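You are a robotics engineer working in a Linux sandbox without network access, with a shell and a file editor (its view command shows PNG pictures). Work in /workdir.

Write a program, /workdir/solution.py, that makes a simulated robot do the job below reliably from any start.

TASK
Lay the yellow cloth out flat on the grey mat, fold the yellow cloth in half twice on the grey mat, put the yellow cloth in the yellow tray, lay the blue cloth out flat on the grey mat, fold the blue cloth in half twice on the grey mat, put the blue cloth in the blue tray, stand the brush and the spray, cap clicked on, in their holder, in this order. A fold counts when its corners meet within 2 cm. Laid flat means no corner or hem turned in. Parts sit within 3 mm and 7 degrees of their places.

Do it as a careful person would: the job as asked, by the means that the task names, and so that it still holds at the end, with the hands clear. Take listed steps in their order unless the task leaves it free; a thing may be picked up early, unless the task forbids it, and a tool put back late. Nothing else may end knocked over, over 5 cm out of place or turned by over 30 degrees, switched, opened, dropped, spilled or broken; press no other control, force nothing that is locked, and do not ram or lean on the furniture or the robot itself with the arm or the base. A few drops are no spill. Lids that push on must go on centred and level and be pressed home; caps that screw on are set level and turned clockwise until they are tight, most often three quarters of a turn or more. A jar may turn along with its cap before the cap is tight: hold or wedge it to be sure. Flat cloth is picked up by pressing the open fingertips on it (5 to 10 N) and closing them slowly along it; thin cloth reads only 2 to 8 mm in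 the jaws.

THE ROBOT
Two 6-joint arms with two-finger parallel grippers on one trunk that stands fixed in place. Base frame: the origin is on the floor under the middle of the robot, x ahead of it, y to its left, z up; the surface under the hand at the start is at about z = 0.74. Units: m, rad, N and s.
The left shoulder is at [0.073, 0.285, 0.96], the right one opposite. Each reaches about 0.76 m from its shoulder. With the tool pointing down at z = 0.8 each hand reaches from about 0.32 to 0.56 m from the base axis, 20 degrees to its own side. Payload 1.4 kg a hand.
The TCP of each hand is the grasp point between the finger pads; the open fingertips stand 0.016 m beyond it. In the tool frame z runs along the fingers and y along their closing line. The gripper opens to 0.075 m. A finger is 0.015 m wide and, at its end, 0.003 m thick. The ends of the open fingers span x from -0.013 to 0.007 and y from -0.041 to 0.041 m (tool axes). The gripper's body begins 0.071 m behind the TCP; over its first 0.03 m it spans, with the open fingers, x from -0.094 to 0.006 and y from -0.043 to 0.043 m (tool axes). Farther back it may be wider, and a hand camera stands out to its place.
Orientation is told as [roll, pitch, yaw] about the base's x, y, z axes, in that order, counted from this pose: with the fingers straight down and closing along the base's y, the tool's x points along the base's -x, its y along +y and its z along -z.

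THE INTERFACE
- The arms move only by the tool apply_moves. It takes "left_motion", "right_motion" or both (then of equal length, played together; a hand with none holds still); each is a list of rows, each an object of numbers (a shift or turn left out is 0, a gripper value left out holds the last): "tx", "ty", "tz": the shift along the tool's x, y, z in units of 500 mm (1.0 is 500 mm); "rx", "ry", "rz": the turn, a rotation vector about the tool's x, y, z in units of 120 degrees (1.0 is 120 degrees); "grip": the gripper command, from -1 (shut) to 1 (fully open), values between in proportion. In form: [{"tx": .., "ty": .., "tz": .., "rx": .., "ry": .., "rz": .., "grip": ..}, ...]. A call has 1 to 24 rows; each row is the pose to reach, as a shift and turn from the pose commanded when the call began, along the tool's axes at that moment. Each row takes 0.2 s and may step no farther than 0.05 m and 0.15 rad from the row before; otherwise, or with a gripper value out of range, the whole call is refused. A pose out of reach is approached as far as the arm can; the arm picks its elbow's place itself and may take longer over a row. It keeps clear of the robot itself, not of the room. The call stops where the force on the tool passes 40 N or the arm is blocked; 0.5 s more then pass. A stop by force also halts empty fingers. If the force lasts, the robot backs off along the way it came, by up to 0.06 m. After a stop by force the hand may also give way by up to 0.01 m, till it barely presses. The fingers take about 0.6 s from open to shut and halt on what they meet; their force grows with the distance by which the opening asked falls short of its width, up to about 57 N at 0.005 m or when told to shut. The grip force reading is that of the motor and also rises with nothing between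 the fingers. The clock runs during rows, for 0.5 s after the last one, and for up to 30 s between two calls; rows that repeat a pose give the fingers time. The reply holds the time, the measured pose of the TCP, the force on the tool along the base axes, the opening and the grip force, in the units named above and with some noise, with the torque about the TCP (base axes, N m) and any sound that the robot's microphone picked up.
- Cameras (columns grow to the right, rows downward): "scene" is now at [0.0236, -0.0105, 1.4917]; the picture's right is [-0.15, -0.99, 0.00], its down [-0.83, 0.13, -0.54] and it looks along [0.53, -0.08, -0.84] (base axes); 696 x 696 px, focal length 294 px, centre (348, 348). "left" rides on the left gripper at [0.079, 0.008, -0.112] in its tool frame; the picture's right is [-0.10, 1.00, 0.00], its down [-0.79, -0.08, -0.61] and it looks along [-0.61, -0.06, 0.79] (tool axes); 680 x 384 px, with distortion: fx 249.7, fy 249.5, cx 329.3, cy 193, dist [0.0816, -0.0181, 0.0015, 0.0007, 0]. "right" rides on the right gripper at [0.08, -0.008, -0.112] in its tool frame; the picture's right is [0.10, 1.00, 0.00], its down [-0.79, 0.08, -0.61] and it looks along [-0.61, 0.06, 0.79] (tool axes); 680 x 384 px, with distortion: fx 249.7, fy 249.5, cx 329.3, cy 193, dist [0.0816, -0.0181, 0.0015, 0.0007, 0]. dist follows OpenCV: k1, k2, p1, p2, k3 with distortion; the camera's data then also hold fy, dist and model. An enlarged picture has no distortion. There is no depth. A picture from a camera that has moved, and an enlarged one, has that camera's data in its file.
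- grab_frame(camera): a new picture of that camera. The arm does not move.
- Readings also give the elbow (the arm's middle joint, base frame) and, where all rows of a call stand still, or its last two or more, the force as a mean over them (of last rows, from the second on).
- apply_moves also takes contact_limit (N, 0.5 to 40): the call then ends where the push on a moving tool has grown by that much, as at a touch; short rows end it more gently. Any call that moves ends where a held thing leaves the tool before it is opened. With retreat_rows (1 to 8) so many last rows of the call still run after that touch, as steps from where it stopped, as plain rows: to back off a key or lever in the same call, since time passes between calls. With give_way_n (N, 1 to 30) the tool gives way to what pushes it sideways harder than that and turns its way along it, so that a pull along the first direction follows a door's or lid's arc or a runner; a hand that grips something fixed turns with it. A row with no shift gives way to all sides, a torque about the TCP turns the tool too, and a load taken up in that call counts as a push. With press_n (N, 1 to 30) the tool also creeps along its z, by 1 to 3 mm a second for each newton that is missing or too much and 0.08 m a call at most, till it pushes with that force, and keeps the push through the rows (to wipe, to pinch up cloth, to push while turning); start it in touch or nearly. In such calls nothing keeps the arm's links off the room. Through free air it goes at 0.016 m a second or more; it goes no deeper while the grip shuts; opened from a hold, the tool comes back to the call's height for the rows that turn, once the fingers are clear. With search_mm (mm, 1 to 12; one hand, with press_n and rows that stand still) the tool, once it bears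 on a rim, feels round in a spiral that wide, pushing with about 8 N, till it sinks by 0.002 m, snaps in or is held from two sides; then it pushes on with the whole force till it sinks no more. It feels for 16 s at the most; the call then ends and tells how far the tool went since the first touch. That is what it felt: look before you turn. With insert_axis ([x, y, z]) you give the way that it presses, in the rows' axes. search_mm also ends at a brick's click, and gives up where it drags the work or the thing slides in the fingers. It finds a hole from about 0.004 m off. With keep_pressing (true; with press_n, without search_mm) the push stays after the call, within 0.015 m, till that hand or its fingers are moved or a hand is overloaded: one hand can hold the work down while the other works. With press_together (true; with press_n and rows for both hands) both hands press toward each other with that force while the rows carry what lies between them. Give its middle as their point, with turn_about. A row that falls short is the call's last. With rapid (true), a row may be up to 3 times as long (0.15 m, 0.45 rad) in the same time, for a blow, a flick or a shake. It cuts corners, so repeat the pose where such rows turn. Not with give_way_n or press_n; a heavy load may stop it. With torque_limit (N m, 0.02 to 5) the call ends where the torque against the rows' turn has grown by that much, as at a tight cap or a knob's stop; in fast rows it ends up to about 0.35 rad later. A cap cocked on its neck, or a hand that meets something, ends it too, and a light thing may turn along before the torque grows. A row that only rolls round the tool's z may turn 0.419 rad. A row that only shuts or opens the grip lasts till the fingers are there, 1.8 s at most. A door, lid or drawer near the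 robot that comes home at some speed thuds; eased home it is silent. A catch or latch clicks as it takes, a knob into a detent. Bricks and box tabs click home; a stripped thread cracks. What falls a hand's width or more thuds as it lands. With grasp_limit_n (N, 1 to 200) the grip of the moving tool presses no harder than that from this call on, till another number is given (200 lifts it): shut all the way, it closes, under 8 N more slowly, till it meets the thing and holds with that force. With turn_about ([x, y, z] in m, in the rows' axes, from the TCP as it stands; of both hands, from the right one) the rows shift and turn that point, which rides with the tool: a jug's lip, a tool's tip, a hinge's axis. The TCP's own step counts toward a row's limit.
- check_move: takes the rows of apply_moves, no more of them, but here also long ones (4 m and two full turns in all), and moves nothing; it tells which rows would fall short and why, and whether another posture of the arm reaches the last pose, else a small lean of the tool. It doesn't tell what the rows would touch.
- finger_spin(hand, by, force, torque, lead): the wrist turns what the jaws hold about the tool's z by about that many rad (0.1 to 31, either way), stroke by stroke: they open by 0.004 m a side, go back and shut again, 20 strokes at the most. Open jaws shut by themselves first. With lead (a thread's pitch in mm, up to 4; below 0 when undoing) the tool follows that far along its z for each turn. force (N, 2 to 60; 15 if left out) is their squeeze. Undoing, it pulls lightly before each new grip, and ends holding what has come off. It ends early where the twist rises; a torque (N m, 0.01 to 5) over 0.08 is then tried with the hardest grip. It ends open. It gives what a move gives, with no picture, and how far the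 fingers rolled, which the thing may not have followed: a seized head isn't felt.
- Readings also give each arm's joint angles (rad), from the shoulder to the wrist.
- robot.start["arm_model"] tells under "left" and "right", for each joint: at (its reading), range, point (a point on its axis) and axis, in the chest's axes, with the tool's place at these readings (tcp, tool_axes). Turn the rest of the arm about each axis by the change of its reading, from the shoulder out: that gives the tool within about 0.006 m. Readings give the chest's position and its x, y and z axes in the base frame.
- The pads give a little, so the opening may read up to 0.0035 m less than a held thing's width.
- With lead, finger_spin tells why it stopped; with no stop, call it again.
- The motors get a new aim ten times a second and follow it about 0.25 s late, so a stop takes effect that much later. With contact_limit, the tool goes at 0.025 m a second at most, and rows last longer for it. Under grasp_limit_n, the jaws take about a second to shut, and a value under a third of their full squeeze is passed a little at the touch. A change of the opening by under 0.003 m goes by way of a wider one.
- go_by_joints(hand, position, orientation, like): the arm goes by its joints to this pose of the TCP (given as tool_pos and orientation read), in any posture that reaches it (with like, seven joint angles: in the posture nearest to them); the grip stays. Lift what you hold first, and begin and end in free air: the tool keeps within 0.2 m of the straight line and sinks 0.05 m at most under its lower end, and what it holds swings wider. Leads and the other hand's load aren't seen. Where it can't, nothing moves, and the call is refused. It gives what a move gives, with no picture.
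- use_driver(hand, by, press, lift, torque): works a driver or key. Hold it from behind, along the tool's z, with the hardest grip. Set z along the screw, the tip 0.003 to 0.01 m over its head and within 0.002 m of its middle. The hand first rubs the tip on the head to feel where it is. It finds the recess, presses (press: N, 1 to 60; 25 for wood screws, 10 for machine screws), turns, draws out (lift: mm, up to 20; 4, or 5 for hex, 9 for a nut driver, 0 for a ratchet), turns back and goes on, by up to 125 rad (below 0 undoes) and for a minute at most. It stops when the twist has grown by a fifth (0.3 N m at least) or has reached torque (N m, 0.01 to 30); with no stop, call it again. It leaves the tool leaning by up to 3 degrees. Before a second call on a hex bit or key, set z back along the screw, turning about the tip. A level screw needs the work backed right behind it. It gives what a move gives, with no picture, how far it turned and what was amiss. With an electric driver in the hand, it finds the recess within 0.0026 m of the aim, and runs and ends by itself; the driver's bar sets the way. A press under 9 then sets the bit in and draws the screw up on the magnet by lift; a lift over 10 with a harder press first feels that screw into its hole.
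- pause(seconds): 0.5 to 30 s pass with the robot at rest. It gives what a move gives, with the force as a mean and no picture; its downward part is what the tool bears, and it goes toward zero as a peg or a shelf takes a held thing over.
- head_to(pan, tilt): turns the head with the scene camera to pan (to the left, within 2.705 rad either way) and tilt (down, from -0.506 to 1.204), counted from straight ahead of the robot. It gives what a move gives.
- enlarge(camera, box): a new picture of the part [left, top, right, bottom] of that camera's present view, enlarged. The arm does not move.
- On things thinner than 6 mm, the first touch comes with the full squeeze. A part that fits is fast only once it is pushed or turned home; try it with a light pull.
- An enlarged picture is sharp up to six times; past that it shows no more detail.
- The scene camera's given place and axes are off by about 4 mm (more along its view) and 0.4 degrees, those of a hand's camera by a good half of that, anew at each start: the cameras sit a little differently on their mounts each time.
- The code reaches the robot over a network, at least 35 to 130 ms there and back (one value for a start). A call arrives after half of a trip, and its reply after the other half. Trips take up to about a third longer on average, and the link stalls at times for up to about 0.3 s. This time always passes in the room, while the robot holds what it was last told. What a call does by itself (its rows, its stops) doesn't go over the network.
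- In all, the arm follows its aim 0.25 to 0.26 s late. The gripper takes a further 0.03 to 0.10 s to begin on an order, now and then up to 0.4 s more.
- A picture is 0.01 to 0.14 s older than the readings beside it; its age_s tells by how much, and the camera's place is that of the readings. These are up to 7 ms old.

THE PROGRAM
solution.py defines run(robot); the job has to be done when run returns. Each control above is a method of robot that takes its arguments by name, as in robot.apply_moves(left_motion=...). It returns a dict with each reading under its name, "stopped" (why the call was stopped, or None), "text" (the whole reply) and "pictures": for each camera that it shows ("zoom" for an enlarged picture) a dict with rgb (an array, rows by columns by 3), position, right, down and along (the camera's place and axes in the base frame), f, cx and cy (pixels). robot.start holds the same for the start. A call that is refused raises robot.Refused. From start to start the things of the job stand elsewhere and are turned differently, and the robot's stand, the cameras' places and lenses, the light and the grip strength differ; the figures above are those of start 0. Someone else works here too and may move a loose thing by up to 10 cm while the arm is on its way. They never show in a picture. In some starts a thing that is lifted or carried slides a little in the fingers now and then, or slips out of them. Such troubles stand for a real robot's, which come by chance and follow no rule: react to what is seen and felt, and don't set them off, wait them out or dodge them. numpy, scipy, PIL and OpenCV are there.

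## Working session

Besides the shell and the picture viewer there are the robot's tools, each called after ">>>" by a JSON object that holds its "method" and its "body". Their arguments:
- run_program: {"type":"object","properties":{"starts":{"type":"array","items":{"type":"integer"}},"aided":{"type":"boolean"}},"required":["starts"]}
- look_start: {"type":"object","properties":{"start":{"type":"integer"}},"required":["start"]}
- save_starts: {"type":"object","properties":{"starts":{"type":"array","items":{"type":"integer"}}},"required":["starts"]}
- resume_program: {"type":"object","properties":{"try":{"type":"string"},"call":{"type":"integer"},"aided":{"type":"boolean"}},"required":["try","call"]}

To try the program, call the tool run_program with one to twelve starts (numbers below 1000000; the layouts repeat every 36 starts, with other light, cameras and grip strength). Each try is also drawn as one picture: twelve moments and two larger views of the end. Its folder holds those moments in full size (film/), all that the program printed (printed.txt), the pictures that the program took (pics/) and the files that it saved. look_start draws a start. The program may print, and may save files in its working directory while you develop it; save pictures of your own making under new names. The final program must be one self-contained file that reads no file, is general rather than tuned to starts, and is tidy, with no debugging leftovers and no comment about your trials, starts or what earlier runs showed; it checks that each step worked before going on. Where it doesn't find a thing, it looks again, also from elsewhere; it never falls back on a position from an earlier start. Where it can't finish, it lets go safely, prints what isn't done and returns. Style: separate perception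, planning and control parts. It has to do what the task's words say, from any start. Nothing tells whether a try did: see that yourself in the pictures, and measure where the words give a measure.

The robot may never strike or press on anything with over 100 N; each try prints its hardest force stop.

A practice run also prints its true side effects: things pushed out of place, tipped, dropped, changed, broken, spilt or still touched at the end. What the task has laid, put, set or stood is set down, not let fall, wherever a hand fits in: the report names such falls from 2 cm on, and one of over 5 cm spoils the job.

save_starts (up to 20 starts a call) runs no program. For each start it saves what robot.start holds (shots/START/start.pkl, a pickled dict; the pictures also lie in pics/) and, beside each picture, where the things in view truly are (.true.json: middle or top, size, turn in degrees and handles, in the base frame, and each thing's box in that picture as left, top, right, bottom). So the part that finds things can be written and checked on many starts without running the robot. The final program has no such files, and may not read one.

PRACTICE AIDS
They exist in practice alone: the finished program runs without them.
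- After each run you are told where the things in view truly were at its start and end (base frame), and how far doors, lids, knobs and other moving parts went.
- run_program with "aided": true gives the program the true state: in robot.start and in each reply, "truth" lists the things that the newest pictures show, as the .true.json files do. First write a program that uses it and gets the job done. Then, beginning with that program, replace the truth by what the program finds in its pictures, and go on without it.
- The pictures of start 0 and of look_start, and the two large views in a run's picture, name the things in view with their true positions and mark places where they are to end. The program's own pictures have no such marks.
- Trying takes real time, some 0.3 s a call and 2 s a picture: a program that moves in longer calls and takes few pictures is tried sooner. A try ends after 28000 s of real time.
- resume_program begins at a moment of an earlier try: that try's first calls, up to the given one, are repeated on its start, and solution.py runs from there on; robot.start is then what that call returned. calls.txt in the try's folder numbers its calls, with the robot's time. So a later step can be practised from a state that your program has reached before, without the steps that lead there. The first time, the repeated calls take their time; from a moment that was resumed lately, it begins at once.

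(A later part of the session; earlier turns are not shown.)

View /tmp/a.png

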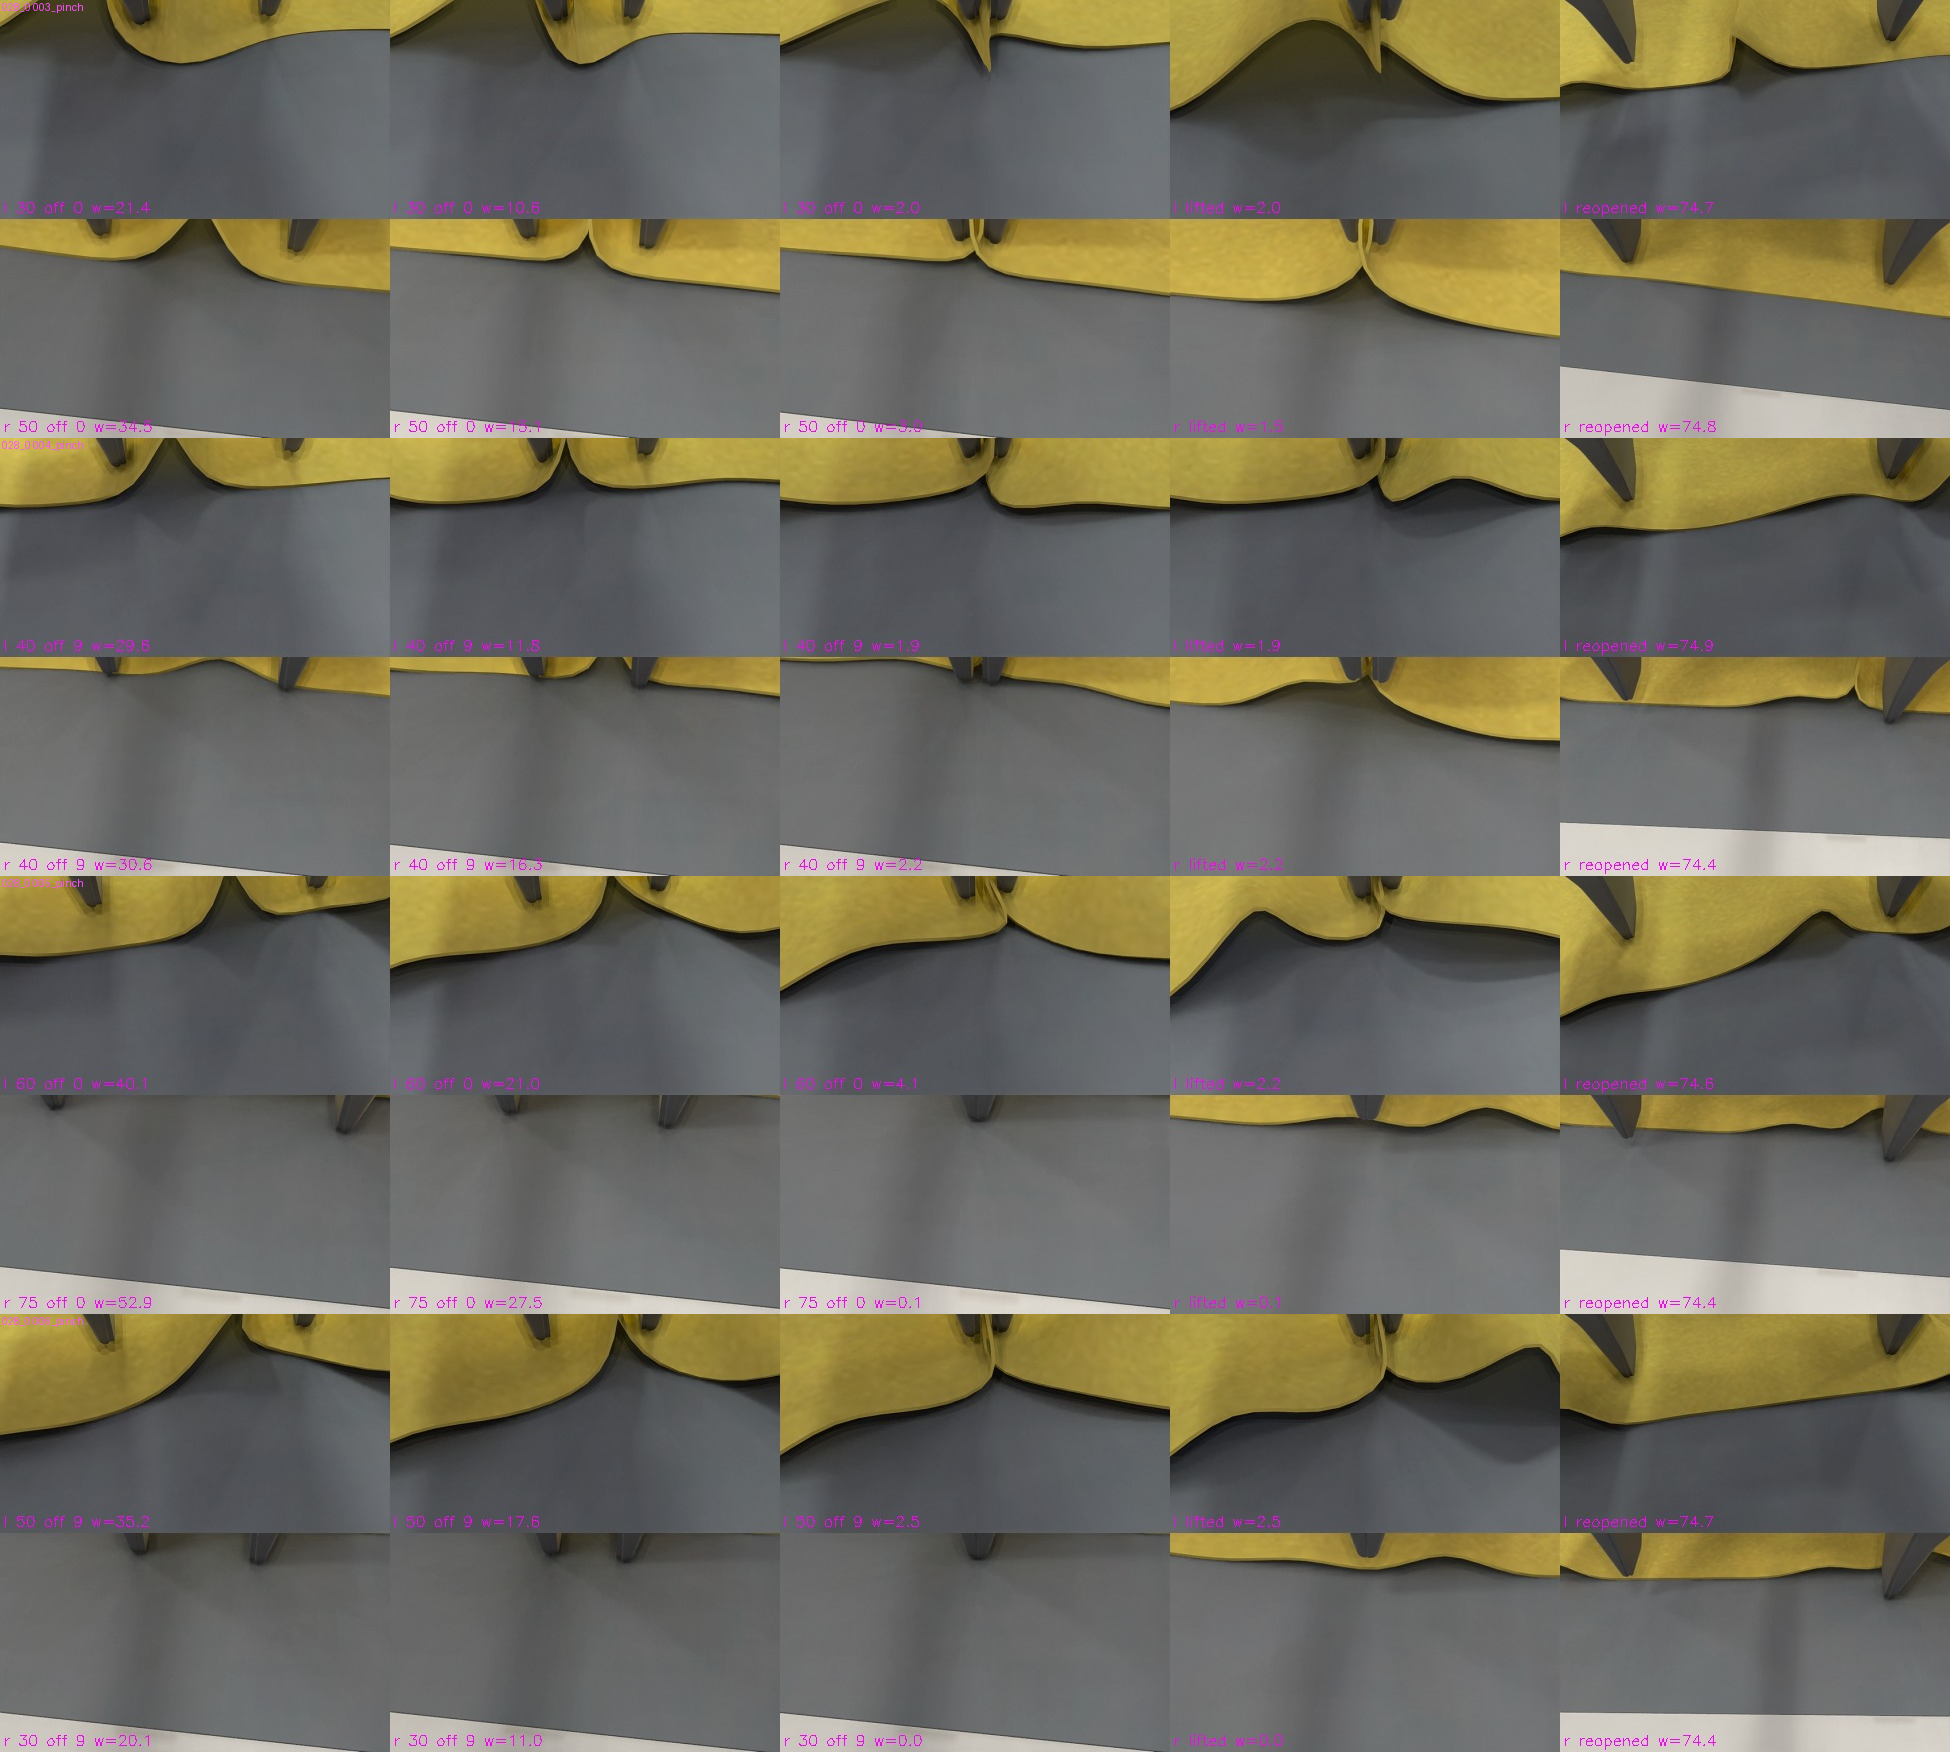

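```bash
cd /workdir && ls && wc -l src/*.py
```

```text
build.py
cal
dev
kin0.py
pics
runs
shots
solution.py
src
src_bak1
start0
tbl.py
    25 src/00_head.py
   262 src/10_geometry.py
   167 src/20_calib.py
   262 src/30_cloth.py
   202 src/35_items.py
   192 src/40_plan.py
   323 src/45_clothplan.py
   108 src/47_itemplan.py
   264 src/50_control.py
    49 src/60_setup.py
   133 src/70_clothhands.py
   121 src/75_itemhand.py
   160 src/80_clothjob.py
   125 src/85_itemjob.py
  2393 total
```

```bash
cd /workdir && cat src/00_head.py src/10_geometry.py src/50_control.py
```

```text
"""Fold two cloths into their trays, then stand the brush and the capped spray in their holder.

Parts: geometry and models, perception, planning, control, and the job itself.
Lengths are in metres, in a frame in which the mat lies level at TABLE.
"""
import itertools
import re
from dataclasses import dataclass

import cv2
import numpy as np
from scipy import ndimage
from scipy.optimize import least_squares
from scipy.spatial.transform import Rotation

HANDS = ("left", "right")
SIDE = {"left": 1.0, "right": -1.0}
TABLE = 0.74
MAT_HALF = 0.17
UP = np.array([0.0, 0.0, 1.0])


class Failed(Exception):
    """A step did not work and has no further remedy."""


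# ----------------------------------------------------------------------------
# Geometry and models
# ----------------------------------------------------------------------------

POINTING_DOWN = np.diag([-1.0, 1.0, -1.0])
TIP = np.array([0.0, 0.0, 0.016])
FULL_OPENING = 0.075


def mirrored_balls(*rows):
    """Rows of balls (x, y, z, radius in the tool's axes) from a first to a last, on both sides of the hand."""
    return np.vstack([np.linspace(*row) * [1, side, 1, 1] for side in (-1, 1) for row in rows])


FINGER_BALLS = mirrored_balls(([0.0, 0.004, 0.01, 0.006], [-0.025, 0.012, -0.06, 0.021], 5))
HAND_BALLS = mirrored_balls(
    ([-0.092, 0.051, -0.088, 0.012], [0.006, 0.071, -0.088, 0.012], 5),  # body
    ([-0.092, 0.017, -0.088, 0.012], [0.006, 0.024, -0.088, 0.012], 3),
    ([0.079, 0.004, -0.112, 0.018], [0.0, 0.0, -0.15, 0.011], 4),  # camera
    ([-0.044, 0.0, -0.12, 0.035], [-0.044, 0.0, -0.145, 0.04], 2))  # barrel


def rot(vector):
    return cv2.Rodrigues(np.asarray(vector, float))[0]


def rot_vector(matrix):
    return Rotation.from_matrix(matrix).as_rotvec()


def unit(vector):
    vector = np.asarray(vector, float)
    return vector / max(np.linalg.norm(vector), 1e-12)


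def norm(vector):
    return float(np.linalg.norm(vector))


def heading(vector):
    return float(np.arctan2(vector[1], vector[0]))


def along(angle):
    return np.array([np.cos(angle), np.sin(angle)])


def left_of(vector):
    return np.array([-vector[1], vector[0]])


def wrap(angle, period=2 * np.pi):
    return (angle + period / 2) % period - period / 2


def turned(vector, angle):
    return np.asarray(vector, float) @ rot([0, 0, angle])[:2, :2].T


def at(xy, height=0.0):
    """The point that lies so high above the table."""
    return np.array([xy[0], xy[1], TABLE + height])


def tool_axes(yaw, lean=0.0):
    """Fingers down, leaning forward along yaw, with a level closing line."""
    return rot([0, 0, yaw]) @ rot([0, -lean, 0]) @ POINTING_DOWN


@dataclass
class Pose:
    p: np.ndarray
    R: np.ndarray

    def moved(self, shift):
        return Pose(self.p + shift, self.R)

    def led(self, lead):
        """This pose shifted and turned by a lead that is given in the base's axes."""
        return Pose(self.p + lead.p, lead.R @ self.R)

    def towards(self, other, share):
        turn = rot_vector(self.R.T @ other.R)
        return Pose(self.p + share * (other.p - self.p), self.R @ rot(share * turn))

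    @property
    def tip(self):
        return self.p + self.R @ TIP


def tip_pose(point, axes):
    """The tool pose that has the fingertips at this point."""
    return Pose(np.asarray(point, float) - axes @ TIP, axes)


class Arm:
    """Kinematics of one arm, and the errors between its readings and its true pose."""

    UPPER, FORE, DROP = 0.264, np.array([0.245, 0.0, 0.06]), 0.074
    WRIST_TO_TCP = np.array([0.044, 0.0, 0.1664])
    LOW = np.array([-2.583, -1.535, 0.66, -1.535, 0.035, -2.059])
    HIGH = np.array([3.019, 2.059, 2.95, 1.535, 3.106, 2.059])

    STIFFNESS = np.array([70.0, 70.0, 70.0, 14.0, 12.0, 10.0])
    LAG = np.array([0.0037, 0.011, 0.008, 0.005, 0.006, 0.0065])  # by which friction keeps a joint behind its aim

    def __init__(self, hand):
        self.side = SIDE[hand]
        self.base = np.array([0.06, 0.3 * self.side, 0.96])
        self.errors = np.zeros(18)  # joints, base turn, base shift, camera turn, camera shift

    def chain(self, q):
        """Tool pose and the joints' places for these joint angles."""
        R = rot([0, 0, -self.side * q[0]])
        shoulder = self.base + R @ [0.02, 0, 0]
        R = R @ rot([0, q[1], 0])
        elbow = shoulder + R @ [0, 0, self.UPPER]
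        R = R @ rot([0, q[2] - np.pi / 2, 0])
        forearm_end = elbow + R @ self.FORE
        R = R @ rot([0, q[3] - np.pi / 2, 0])
        wrist = forearm_end + R @ [0, 0, -self.DROP]
        R = R @ rot([self.side * (q[4] - np.pi / 2), 0, 0]) @ rot([0, 0, self.side * q[5]]) @ POINTING_DOWN
        return Pose(wrist + R @ self.WRIST_TO_TCP, R), np.array([shoulder, elbow, forearm_end, wrist])

    def joints(self, pose):
        """Joint angles for a pose; the arm is stretched out toward one beyond its length."""
        wrist = pose.p - pose.R @ self.WRIST_TO_TCP - self.base
        azimuth = heading(wrist)
        M = rot([0, 0, -azimuth]) @ pose.R @ POINTING_DOWN
        pitch, sway, roll = np.arctan2(M[0, 2], M[2, 2]), -np.arcsin(M[1, 2]), np.arctan2(M[1, 0], M[1, 1])
        r = norm(wrist[:2]) - 0.02 + self.DROP * np.sin(pitch)
        z = wrist[2] + self.DROP * np.cos(pitch)
        upper, fore, span = self.UPPER, norm(self.FORE), np.hypot(r, z)
        span = float(np.clip(span, upper - fore + 1e-6, upper + fore - 1e-6))
        q2 = np.pi / 2 - np.arctan2(z, r) - np.arccos((upper ** 2 + span ** 2 - fore ** 2) / (2 * upper * span))
        q3 = np.arccos((span ** 2 - upper ** 2 - fore ** 2) / (2 * upper * fore)) + np.arctan2(self.FORE[2], self.FORE[0])
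        return np.array([-self.side * azimuth, q2, q3, pitch - q2 - q3 + np.pi,
                         np.pi / 2 + self.side * sway, self.side * roll])

    def margin(self, pose):
        """How far (rad) the nearest joint is from its end; negative out of reach."""
        q = self.joints(pose) - self.errors[:6]
        return float(min((q - self.LOW).min(), (self.HIGH - q).min()))

    def within_reach(self, pose):
        return self.chain(np.clip(self.joints(pose), self.LOW + 0.01, self.HIGH - 0.01))[0]

    def overcoming(self, start, goal):
        """The command that takes the tool from start to goal against the joints' friction."""
        q = self.joints(goal)
        change = q - self.joints(goal.towards(start, min(1.0, 0.03 / (norm(goal.p - start.p) + 1e-6))))
        return self.chain(q + 0.75 * self.LAG * np.clip(change / 0.003, -1, 1))[0]

    def _offset(self, pose, change):
        """The pose that the arm takes when its joints turn on by so much."""
        q = self.joints(pose)
        turned = self.chain(q + change)[0]
        return Pose(pose.p + turned.p - self.chain(q)[0].p, turned.R)

    def give(self, pose, force):
        """How far the command must lead the tool for the soft joints to push with this force."""
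        q = self.joints(pose)
        here = self.chain(q)[0]
        levers = np.array([self.chain(q + step)[0].p - here.p for step in 1e-5 * np.eye(6)]) / 1e-5
        ahead = self.chain(q + levers @ force / self.STIFFNESS)[0]
        return Pose(ahead.p - here.p, ahead.R @ here.R.T)

    def balls(self, pose, opening=0.04):
        """Middles and radii of balls that stand for the fingers, the hand and the forearm."""
        _, elbow, forearm_end, wrist = self.chain(self.joints(pose))[1]
        arm = [[*wrist, 0.05], [*(wrist + forearm_end) / 2, 0.063], [*forearm_end, 0.062],
               *([*(forearm_end + share * (elbow - forearm_end)), 0.045] for share in (0.2, 0.4, 0.6, 0.8, 1.0))]
        hand = np.vstack([FINGER_BALLS + np.sign(FINGER_BALLS) * [0, opening / 2, 0, 0], HAND_BALLS])
        return np.vstack([np.c_[pose.p + hand[:, :3] @ pose.R.T, hand[:, 3]], arm])

    def true_pose(self, reading, errors=None):
        errors = self.errors if errors is None else errors
        pose = self._offset(reading, errors[:6])
        turn = rot(errors[6:9])
        return Pose(self.base + errors[9:12] + turn @ (pose.p - self.base), turn @ pose.R)

    def reading_for(self, pose):
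        """The reading at which the tool truly has this pose."""
        turn = rot(self.errors[6:9]).T
        pose = Pose(self.base + turn @ (pose.p - self.base - self.errors[9:12]), turn @ pose.R)
        return self._offset(pose, -self.errors[:6])

    def true_camera(self, reading, camera, errors=None):
        """The hand camera's true pose, from the tool's reading and the camera's told pose."""
        errors = self.errors if errors is None else errors
        tool = self.true_pose(reading, errors)
        place = reading.R.T @ (camera.p - reading.p) + errors[15:18]
        return Pose(tool.p + tool.R @ place, tool.R @ rot(errors[12:15]) @ reading.R.T @ camera.R)


def clearance(balls, others):
    return float((np.linalg.norm(balls[:, None, :3] - others[:, :3], axis=-1) - balls[:, 3:] - others[:, 3]).min())


class View:
    """A picture with its camera."""

    def __init__(self, picture):
        self.rgb = np.asarray(picture["rgb"])
        self.told = Pose(np.array(picture["position"], float),
                         Rotation.from_matrix(np.stack([picture[k] for k in ("right", "down", "along")], 1)).as_matrix())
        self.pose = self.told
        self.focal = np.array([picture["f"], picture.get("fy", picture["f"])], float)
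        self.centre = np.array([picture["cx"], picture["cy"]], float)
        self.dist = np.array(picture.get("dist", np.zeros(5)), float)

    def project(self, points, pose=None):
        pose = pose or self.pose
        local = (np.asarray(points, float) - pose.p) @ pose.R
        depth = np.maximum(local[..., 2], 1e-3)
        x, y = local[..., 0] / depth, local[..., 1] / depth
        if self.dist.any():
            k1, k2, p1, p2 = self.dist[:4]
            r2 = np.minimum(x * x + y * y, 3.0)
            gain = 1 + k1 * r2 + k2 * r2 * r2
            x, y = (x * gain + 2 * p1 * x * y + p2 * (r2 + 2 * x * x),
                    y * gain + 2 * p2 * x * y + p1 * (r2 + 2 * y * y))
        return np.stack([x, y], -1) * self.focal + self.centre

    def rays(self, pixels):
        flat = (np.asarray(pixels, float).reshape(-1, 1, 2) - self.centre) / self.focal
        flat = cv2.undistortPoints(flat, np.eye(3), self.dist).reshape(-1, 2)
        return (np.c_[flat, np.ones(len(flat))] @ self.pose.R.T).reshape(np.shape(pixels)[:-1] + (3,))

    def on_level(self, pixels, height=0.0):
        """Where these pixels' rays meet the level so high above the table."""
        rays = self.rays(pixels)
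        return self.pose.p + rays * ((TABLE + height - self.pose.p[2]) / rays[..., 2:])

    def sample(self, image, points):
        pixels = self.project(points).astype(np.float32)
        return cv2.remap(image, pixels[..., 0], pixels[..., 1], cv2.INTER_LINEAR)


class Grid:
    """A raster over the table, seen from above with the far side at the top."""

    def __init__(self, middle, half, step):
        self.step = step
        self.shape = tuple(int(round(2 * h / step)) + 1 for h in np.broadcast_to(half, 2))
        self.origin = np.asarray(middle, float)[:2] + (np.array(self.shape) - 1) / 2 * step

    def place(self, pixels):
        return self.origin - np.asarray(pixels, float)[..., ::-1] * self.step

    def pixel(self, places):
        return ((self.origin - np.asarray(places, float)[..., :2]) / self.step)[..., ::-1]

    def points(self, height=0.0):
        rows, columns = np.indices(self.shape)
        return np.dstack([self.place(np.dstack([columns, rows])), np.full(self.shape, TABLE + height)])

    def look_up(self, image, places):
        pixels = self.pixel(places)
        return ndimage.map_coordinates(image.astype(np.float32), [pixels[..., 1], pixels[..., 0]], order=1)


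# ----------------------------------------------------------------------------
# Control: moves, cameras and touches
# ----------------------------------------------------------------------------

ROW_TIME, MAX_ROWS = 0.2, 24


def grip_value(opening):
    return float(np.clip(2 * opening / FULL_OPENING - 1, -1, 1))


class Motion:
    """Moves the hands between true poses, keeping track of what is commanded."""

    def __init__(self, robot):
        self.robot = robot
        self.reply = robot.start
        self.arms = {hand: Arm(hand) for hand in HANDS}
        self.command = {hand: self.reading(hand) for hand in HANDS}
        self.adrift = dict.fromkeys(HANDS, False)
        self.opening = {hand: FULL_OPENING if self.width(hand) > 0.07 else self.width(hand) for hand in HANDS}

    def call(self, name, **arguments):
        reply = getattr(self.robot, name)(**arguments)
        if "left_tool_pos" in reply:
            self.reply = reply
        return reply

    def reading(self, hand):
        turn = Rotation.from_euler("xyz", self.reply[hand + "_orientation"]).as_matrix()
        return Pose(np.array(self.reply[hand + "_tool_pos"], float), turn @ POINTING_DOWN)

    def pose(self, hand):
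        return self.arms[hand].true_pose(self.reading(hand))

    def width(self, hand):
        return self.reply[hand + "_gripper_width"]

    def force(self, hand):
        return np.array(self.reply[hand + "_force"], float)

    def _rows(self, hand, steps):
        start, rows = self.command[hand], []
        for pose, opening in steps:
            shift = start.R.T @ (pose.p - start.p) / 0.5
            turn = rot_vector(start.R.T @ pose.R) / np.radians(120)
            values = map(float, (*shift, *turn, grip_value(opening)))
            rows.append(dict(zip(("tx", "ty", "tz", "rx", "ry", "rz", "grip"), values)))
        return rows

    def _short_rows(self, rows, scale):
        """The rows cut up so that none steps too far, each with the number of the row that it came from."""
        last, result = self.command, []
        for number, row in enumerate(rows):
            poses = {hand: self.arms[hand].within_reach(pose) for hand, (pose, _) in row.items()}
            count = 1 + int(max(max(norm(pose.p - last[hand].p) / 0.049, norm(rot_vector(last[hand].R.T @ pose.R)) / 0.147)
                                for hand, pose in poses.items()) / scale)
            result += [(number, {hand: (last[hand].towards(pose, (k + 1) / count), row[hand][1]) for hand, pose in poses.items()})
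                       for k in range(count)]
            last = poses
        return result

    def play(self, steps, persist=False, **options):
        """Run rows of (commanded pose, opening) per hand. Returns why they ended early, or None.

        With persist they go on after a row that falls short or in which the jaws come up empty.
        """
        rows = [{hand: way[min(k, len(way) - 1)] for hand, way in steps.items()} for k in range(max(map(len, steps.values())))]
        while rows:
            short = self._short_rows(rows, 3 if options.get("rapid") else 1)
            numbers, part = zip(*short[:MAX_ROWS])
            reply = self.call("apply_moves", **{hand + "_motion": self._rows(hand, [row[hand] for row in part])
                                                for hand in steps}, **options)
            cut = reply["stopped"] or " ".join(f"{key} {reply[key]}" for key in reply if "out of reach" in key)
            row = re.search(r"row (\d+)", cut)
            done = int(np.clip(int(row.group(1)), 1, len(part))) if row else len(part)
            for hand in steps:
                self.command[hand], self.opening[hand] = part[done - 1][hand]
                if reply["stopped"] or f"{hand} hand" in cut:
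                    self.command[hand] = self.reading(hand)
                    self.adrift[hand] |= not reply["stopped"]
            if cut and not (persist and ("out of reach" in cut or "left the tool" in cut)):
                return cut
            rows = rows[numbers[done - 1] + 1:] if cut else [row for _, row in short[MAX_ROWS:]]
        return None

    def resume_command(self, hand):
        """After a row has fallen short, command the present pose anew so that it is known again."""
        if self.adrift[hand]:
            command = self.command[hand]
            angles = Rotation.from_matrix(command.R @ POINTING_DOWN).as_euler("xyz")
            try:
                self.call("go_by_joints", hand=hand, position=command.p.tolist(), orientation=angles.tolist(),
                          like=list(self.reply[hand + "_joint angles"]))
                self.adrift[hand] = False
            except self.robot.Refused:
                pass

    def steps(self, ways, speed, openings=None, leads=None):
        """Rows through the true poses in ways, all hands passing theirs together."""
        rows = {hand: [] for hand in ways}
        last, passed = dict(self.command), {hand: self.reading(hand) for hand in ways}
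        for poses in zip(*ways.values()):
            aims = {hand: self.arms[hand].reading_for(pose) for hand, pose in zip(ways, poses)}
            goal = {hand: aim.led(leads[hand]) if leads else self.arms[hand].overcoming(passed[hand], aim)
                    for hand, aim in aims.items()}
            passed = aims
            count = max(max(norm(goal[hand].p - last[hand].p) / (speed * ROW_TIME),
                            norm(rot_vector(last[hand].R.T @ goal[hand].R)) / 0.14) for hand in ways)
            count = max(1, int(np.ceil(count)))
            for hand in ways:
                opening = (openings or {}).get(hand, self.opening[hand])
                rows[hand] += [(last[hand].towards(goal[hand], (k + 1) / count), opening) for k in range(count)]
            last.update(goal)
        return rows

    def move(self, ways, speed=0.22, openings=None, leads=None, **options):
        return self.play(self.steps(ways, speed, openings, leads), **options)

    def travel(self, ways, openings=None, **options):
        """Go through these true poses in free air, turning the joints evenly."""
        rows = {hand: [] for hand in ways}
        last = {hand: self.arms[hand].joints(self.command[hand]) for hand in ways}
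        for poses in zip(*ways.values()):
            goal = {hand: self.arms[hand].joints(self.arms[hand].reading_for(pose)) for hand, pose in zip(ways, poses)}
            for count in itertools.count(1):
                part = {hand: [self.arms[hand].chain(q)[0] for q in np.linspace(last[hand], goal[hand], count + 1)]
                        for hand in ways}
                if all(norm(b.p - a.p) < 0.06 and norm(rot_vector(a.R.T @ b.R)) < 0.24
                       for way in part.values() for a, b in zip(way, way[1:])):
                    break
            for hand in ways:
                rows[hand] += [(pose, (openings or {}).get(hand, self.opening[hand])) for pose in part[hand][1:]]
            last = goal
        return self.play({hand: way + way[-1:] for hand, way in rows.items()}, rapid=True, **options)

    def lead(self, hand):
        """How far the command is ahead of the reading."""
        command, reading = self.command[hand], self.reading(hand)
        return Pose(command.p - reading.p, command.R @ reading.R.T)

    def press(self, poses, force):
        """From just above, press down at these true poses. Returns the leads that keep the push."""
        lags = {hand: self.lead(hand) for hand in poses}
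        leads = {hand: lags[hand].led(self.arms[hand].give(pose, -force * UP)) for hand, pose in poses.items()}
        rows = self.steps({hand: [pose] for hand, pose in poses.items()}, 0.1, leads=lags)
        for hand, pose in poses.items():
            touch, opening = rows[hand][-1]
            push = self.arms[hand].reading_for(pose).led(leads[hand])
            rows[hand] += [(touch, opening), (push, opening)]
        self.play(rows)
        return leads

    def settle(self, goals, reach=0.0015, turn=0.006, tries=4):
        """Push the commands on until the hands, which trail them, stand at these true poses."""
        goals = {hand: self.arms[hand].reading_for(pose) for hand, pose in goals.items()}
        for _ in range(tries):
            steps = {}
            for hand, goal in goals.items():
                arm, now = self.arms[hand], self.reading(hand)
                if norm(goal.tip - now.tip) > reach or norm(rot_vector(goal.R @ now.R.T)) > turn:
                    q, aimed = arm.joints(now), arm.joints(self.command[hand])
                    error = np.clip(arm.joints(goal) - q, -0.03, 0.03)
                    lead = np.sign(error) * np.clip(np.sign(error) * (aimed - q), 0.6 * arm.LAG, 3 * arm.LAG)
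                    aim = arm.chain(np.where(abs(error) > min(0.0012, reach), q + error + lead, aimed))[0]
                    steps[hand] = [(aim, self.opening[hand])]
            if not steps:
                return None
            cut = self.play(steps)
            if cut:
                return cut
        return None

    def grip(self, openings, rows=1, **options):
        """Take the jaws to these openings evenly, with the hands standing still."""
        return self.play({hand: [(self.command[hand], self.opening[hand] + (goal - self.opening[hand]) * (k + 1) / rows)
                                 for k in range(rows)] for hand, goal in openings.items()}, **options)


class Cameras:
    """Takes pictures and gives them their cameras' true poses."""

    def __init__(self, motion):
        self.motion = motion
        self.correction = Pose(np.zeros(3), np.eye(3))
        self.wide, self.head = {}, None

    def _take(self, camera, name, **arguments):
        reply = self.motion.call(name, camera=camera, **arguments)
        view = View(next(iter(reply["pictures"].values())))
        if camera == "scene":
            view.pose = Pose(view.told.p + self.correction.p, self.correction.R @ view.told.R)
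        else:
            view.pose = self.motion.arms[camera].true_camera(self.motion.reading(camera), view.told)
        return view

    def whole(self, camera):
        self.wide[camera] = self._take(camera, "grab_frame")
        return self.wide[camera]

    def enlarged(self, camera, box):
        return self._take(camera, "enlarge", box=[int(round(v)) for v in box])

    def scene(self, places, border=0.0, height=0.0):
        """An enlarged scene picture that holds these places on the table."""
        wide = self.wide["scene"]
        corners = [at(place + border * corner, z) for place in np.atleast_2d(places)
                   for corner in SQUARE for z in (0.0, height)]
        pixels = wide.project(corners)
        size = len(wide.rgb)
        half = float(np.clip(np.ptp(pixels, axis=0).max() / 2, size / 12, size / 2))
        middle = np.clip((pixels.min(0) + pixels.max(0)) / 2, half, size - half)
        return self.enlarged("scene", [*(middle - half), *(middle + half)])

    def glance(self, find):
        """Turn the head this way and that until find(view) gives something, and turn it back."""
        pan, tilt = self.head
        for more_pan, more_tilt in ((0.0, 0.0), (0.4, -0.1), (-0.4, -0.1)):
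            self.motion.call("head_to", pan=pan + more_pan, tilt=tilt + more_tilt)
            found = find(self.enlarged("scene", [140, 140, 556, 556]))
            if found:
                break
        self.motion.call("head_to", pan=pan, tilt=tilt)
        return found

    def close_up(self, hand, points):
        """An enlarged picture from a hand that holds these points."""
        wide = self.whole(hand)
        pixels, size = wide.project(points), np.array(wide.rgb.shape[1::-1])
        half = size / 2 * np.clip((np.ptp(pixels, axis=0) / size).max(), 0.25, 0.7)
        middle = np.clip((pixels.min(0) + pixels.max(0)) / 2, half, size - half)
        return self.enlarged(hand, [*(middle - half), *(middle + half)])


def by_hand(way):
    """A list of poses per hand, from a list of steps that each give every hand's pose."""
    return {hand: [step[hand] for step in way] for hand in way[0]}


class Hands:
    """Takes the hands between their parking places and the work."""

    def __init__(self, motion, cameras, room):
        self.motion, self.cameras, self.room = motion, cameras, room

    def approach(self, poses, openings=None):
        """Whether the hands got from their parking places to these poses."""
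        via = self.room.way_in(poses)
        return via is not None and not self.motion.travel(by_hand(via + [poses]), openings, persist=True)

    def park(self, hands, rise=0.0):
        motion, poses = self.motion, {hand: self.motion.pose(hand) for hand in hands}
        if rise:
            poses = {hand: self.room.raised(hand, pose, rise * UP) or pose.moved(rise * UP) for hand, pose in poses.items()}
            motion.move(by_hand([poses]), speed=0.15, persist=True)
        parked, via = {hand: parking_pose(hand) for hand in hands}, self.room.way_in(poses)
        if via is None and len(hands) > 1:
            for hand in sorted(hands, key=lambda hand: poses[hand].p[0]):
                self.park([hand])
            return
        motion.travel(by_hand((via or []) + [parked]), persist=True)
        for hand in hands:
            motion.resume_command(hand)
```

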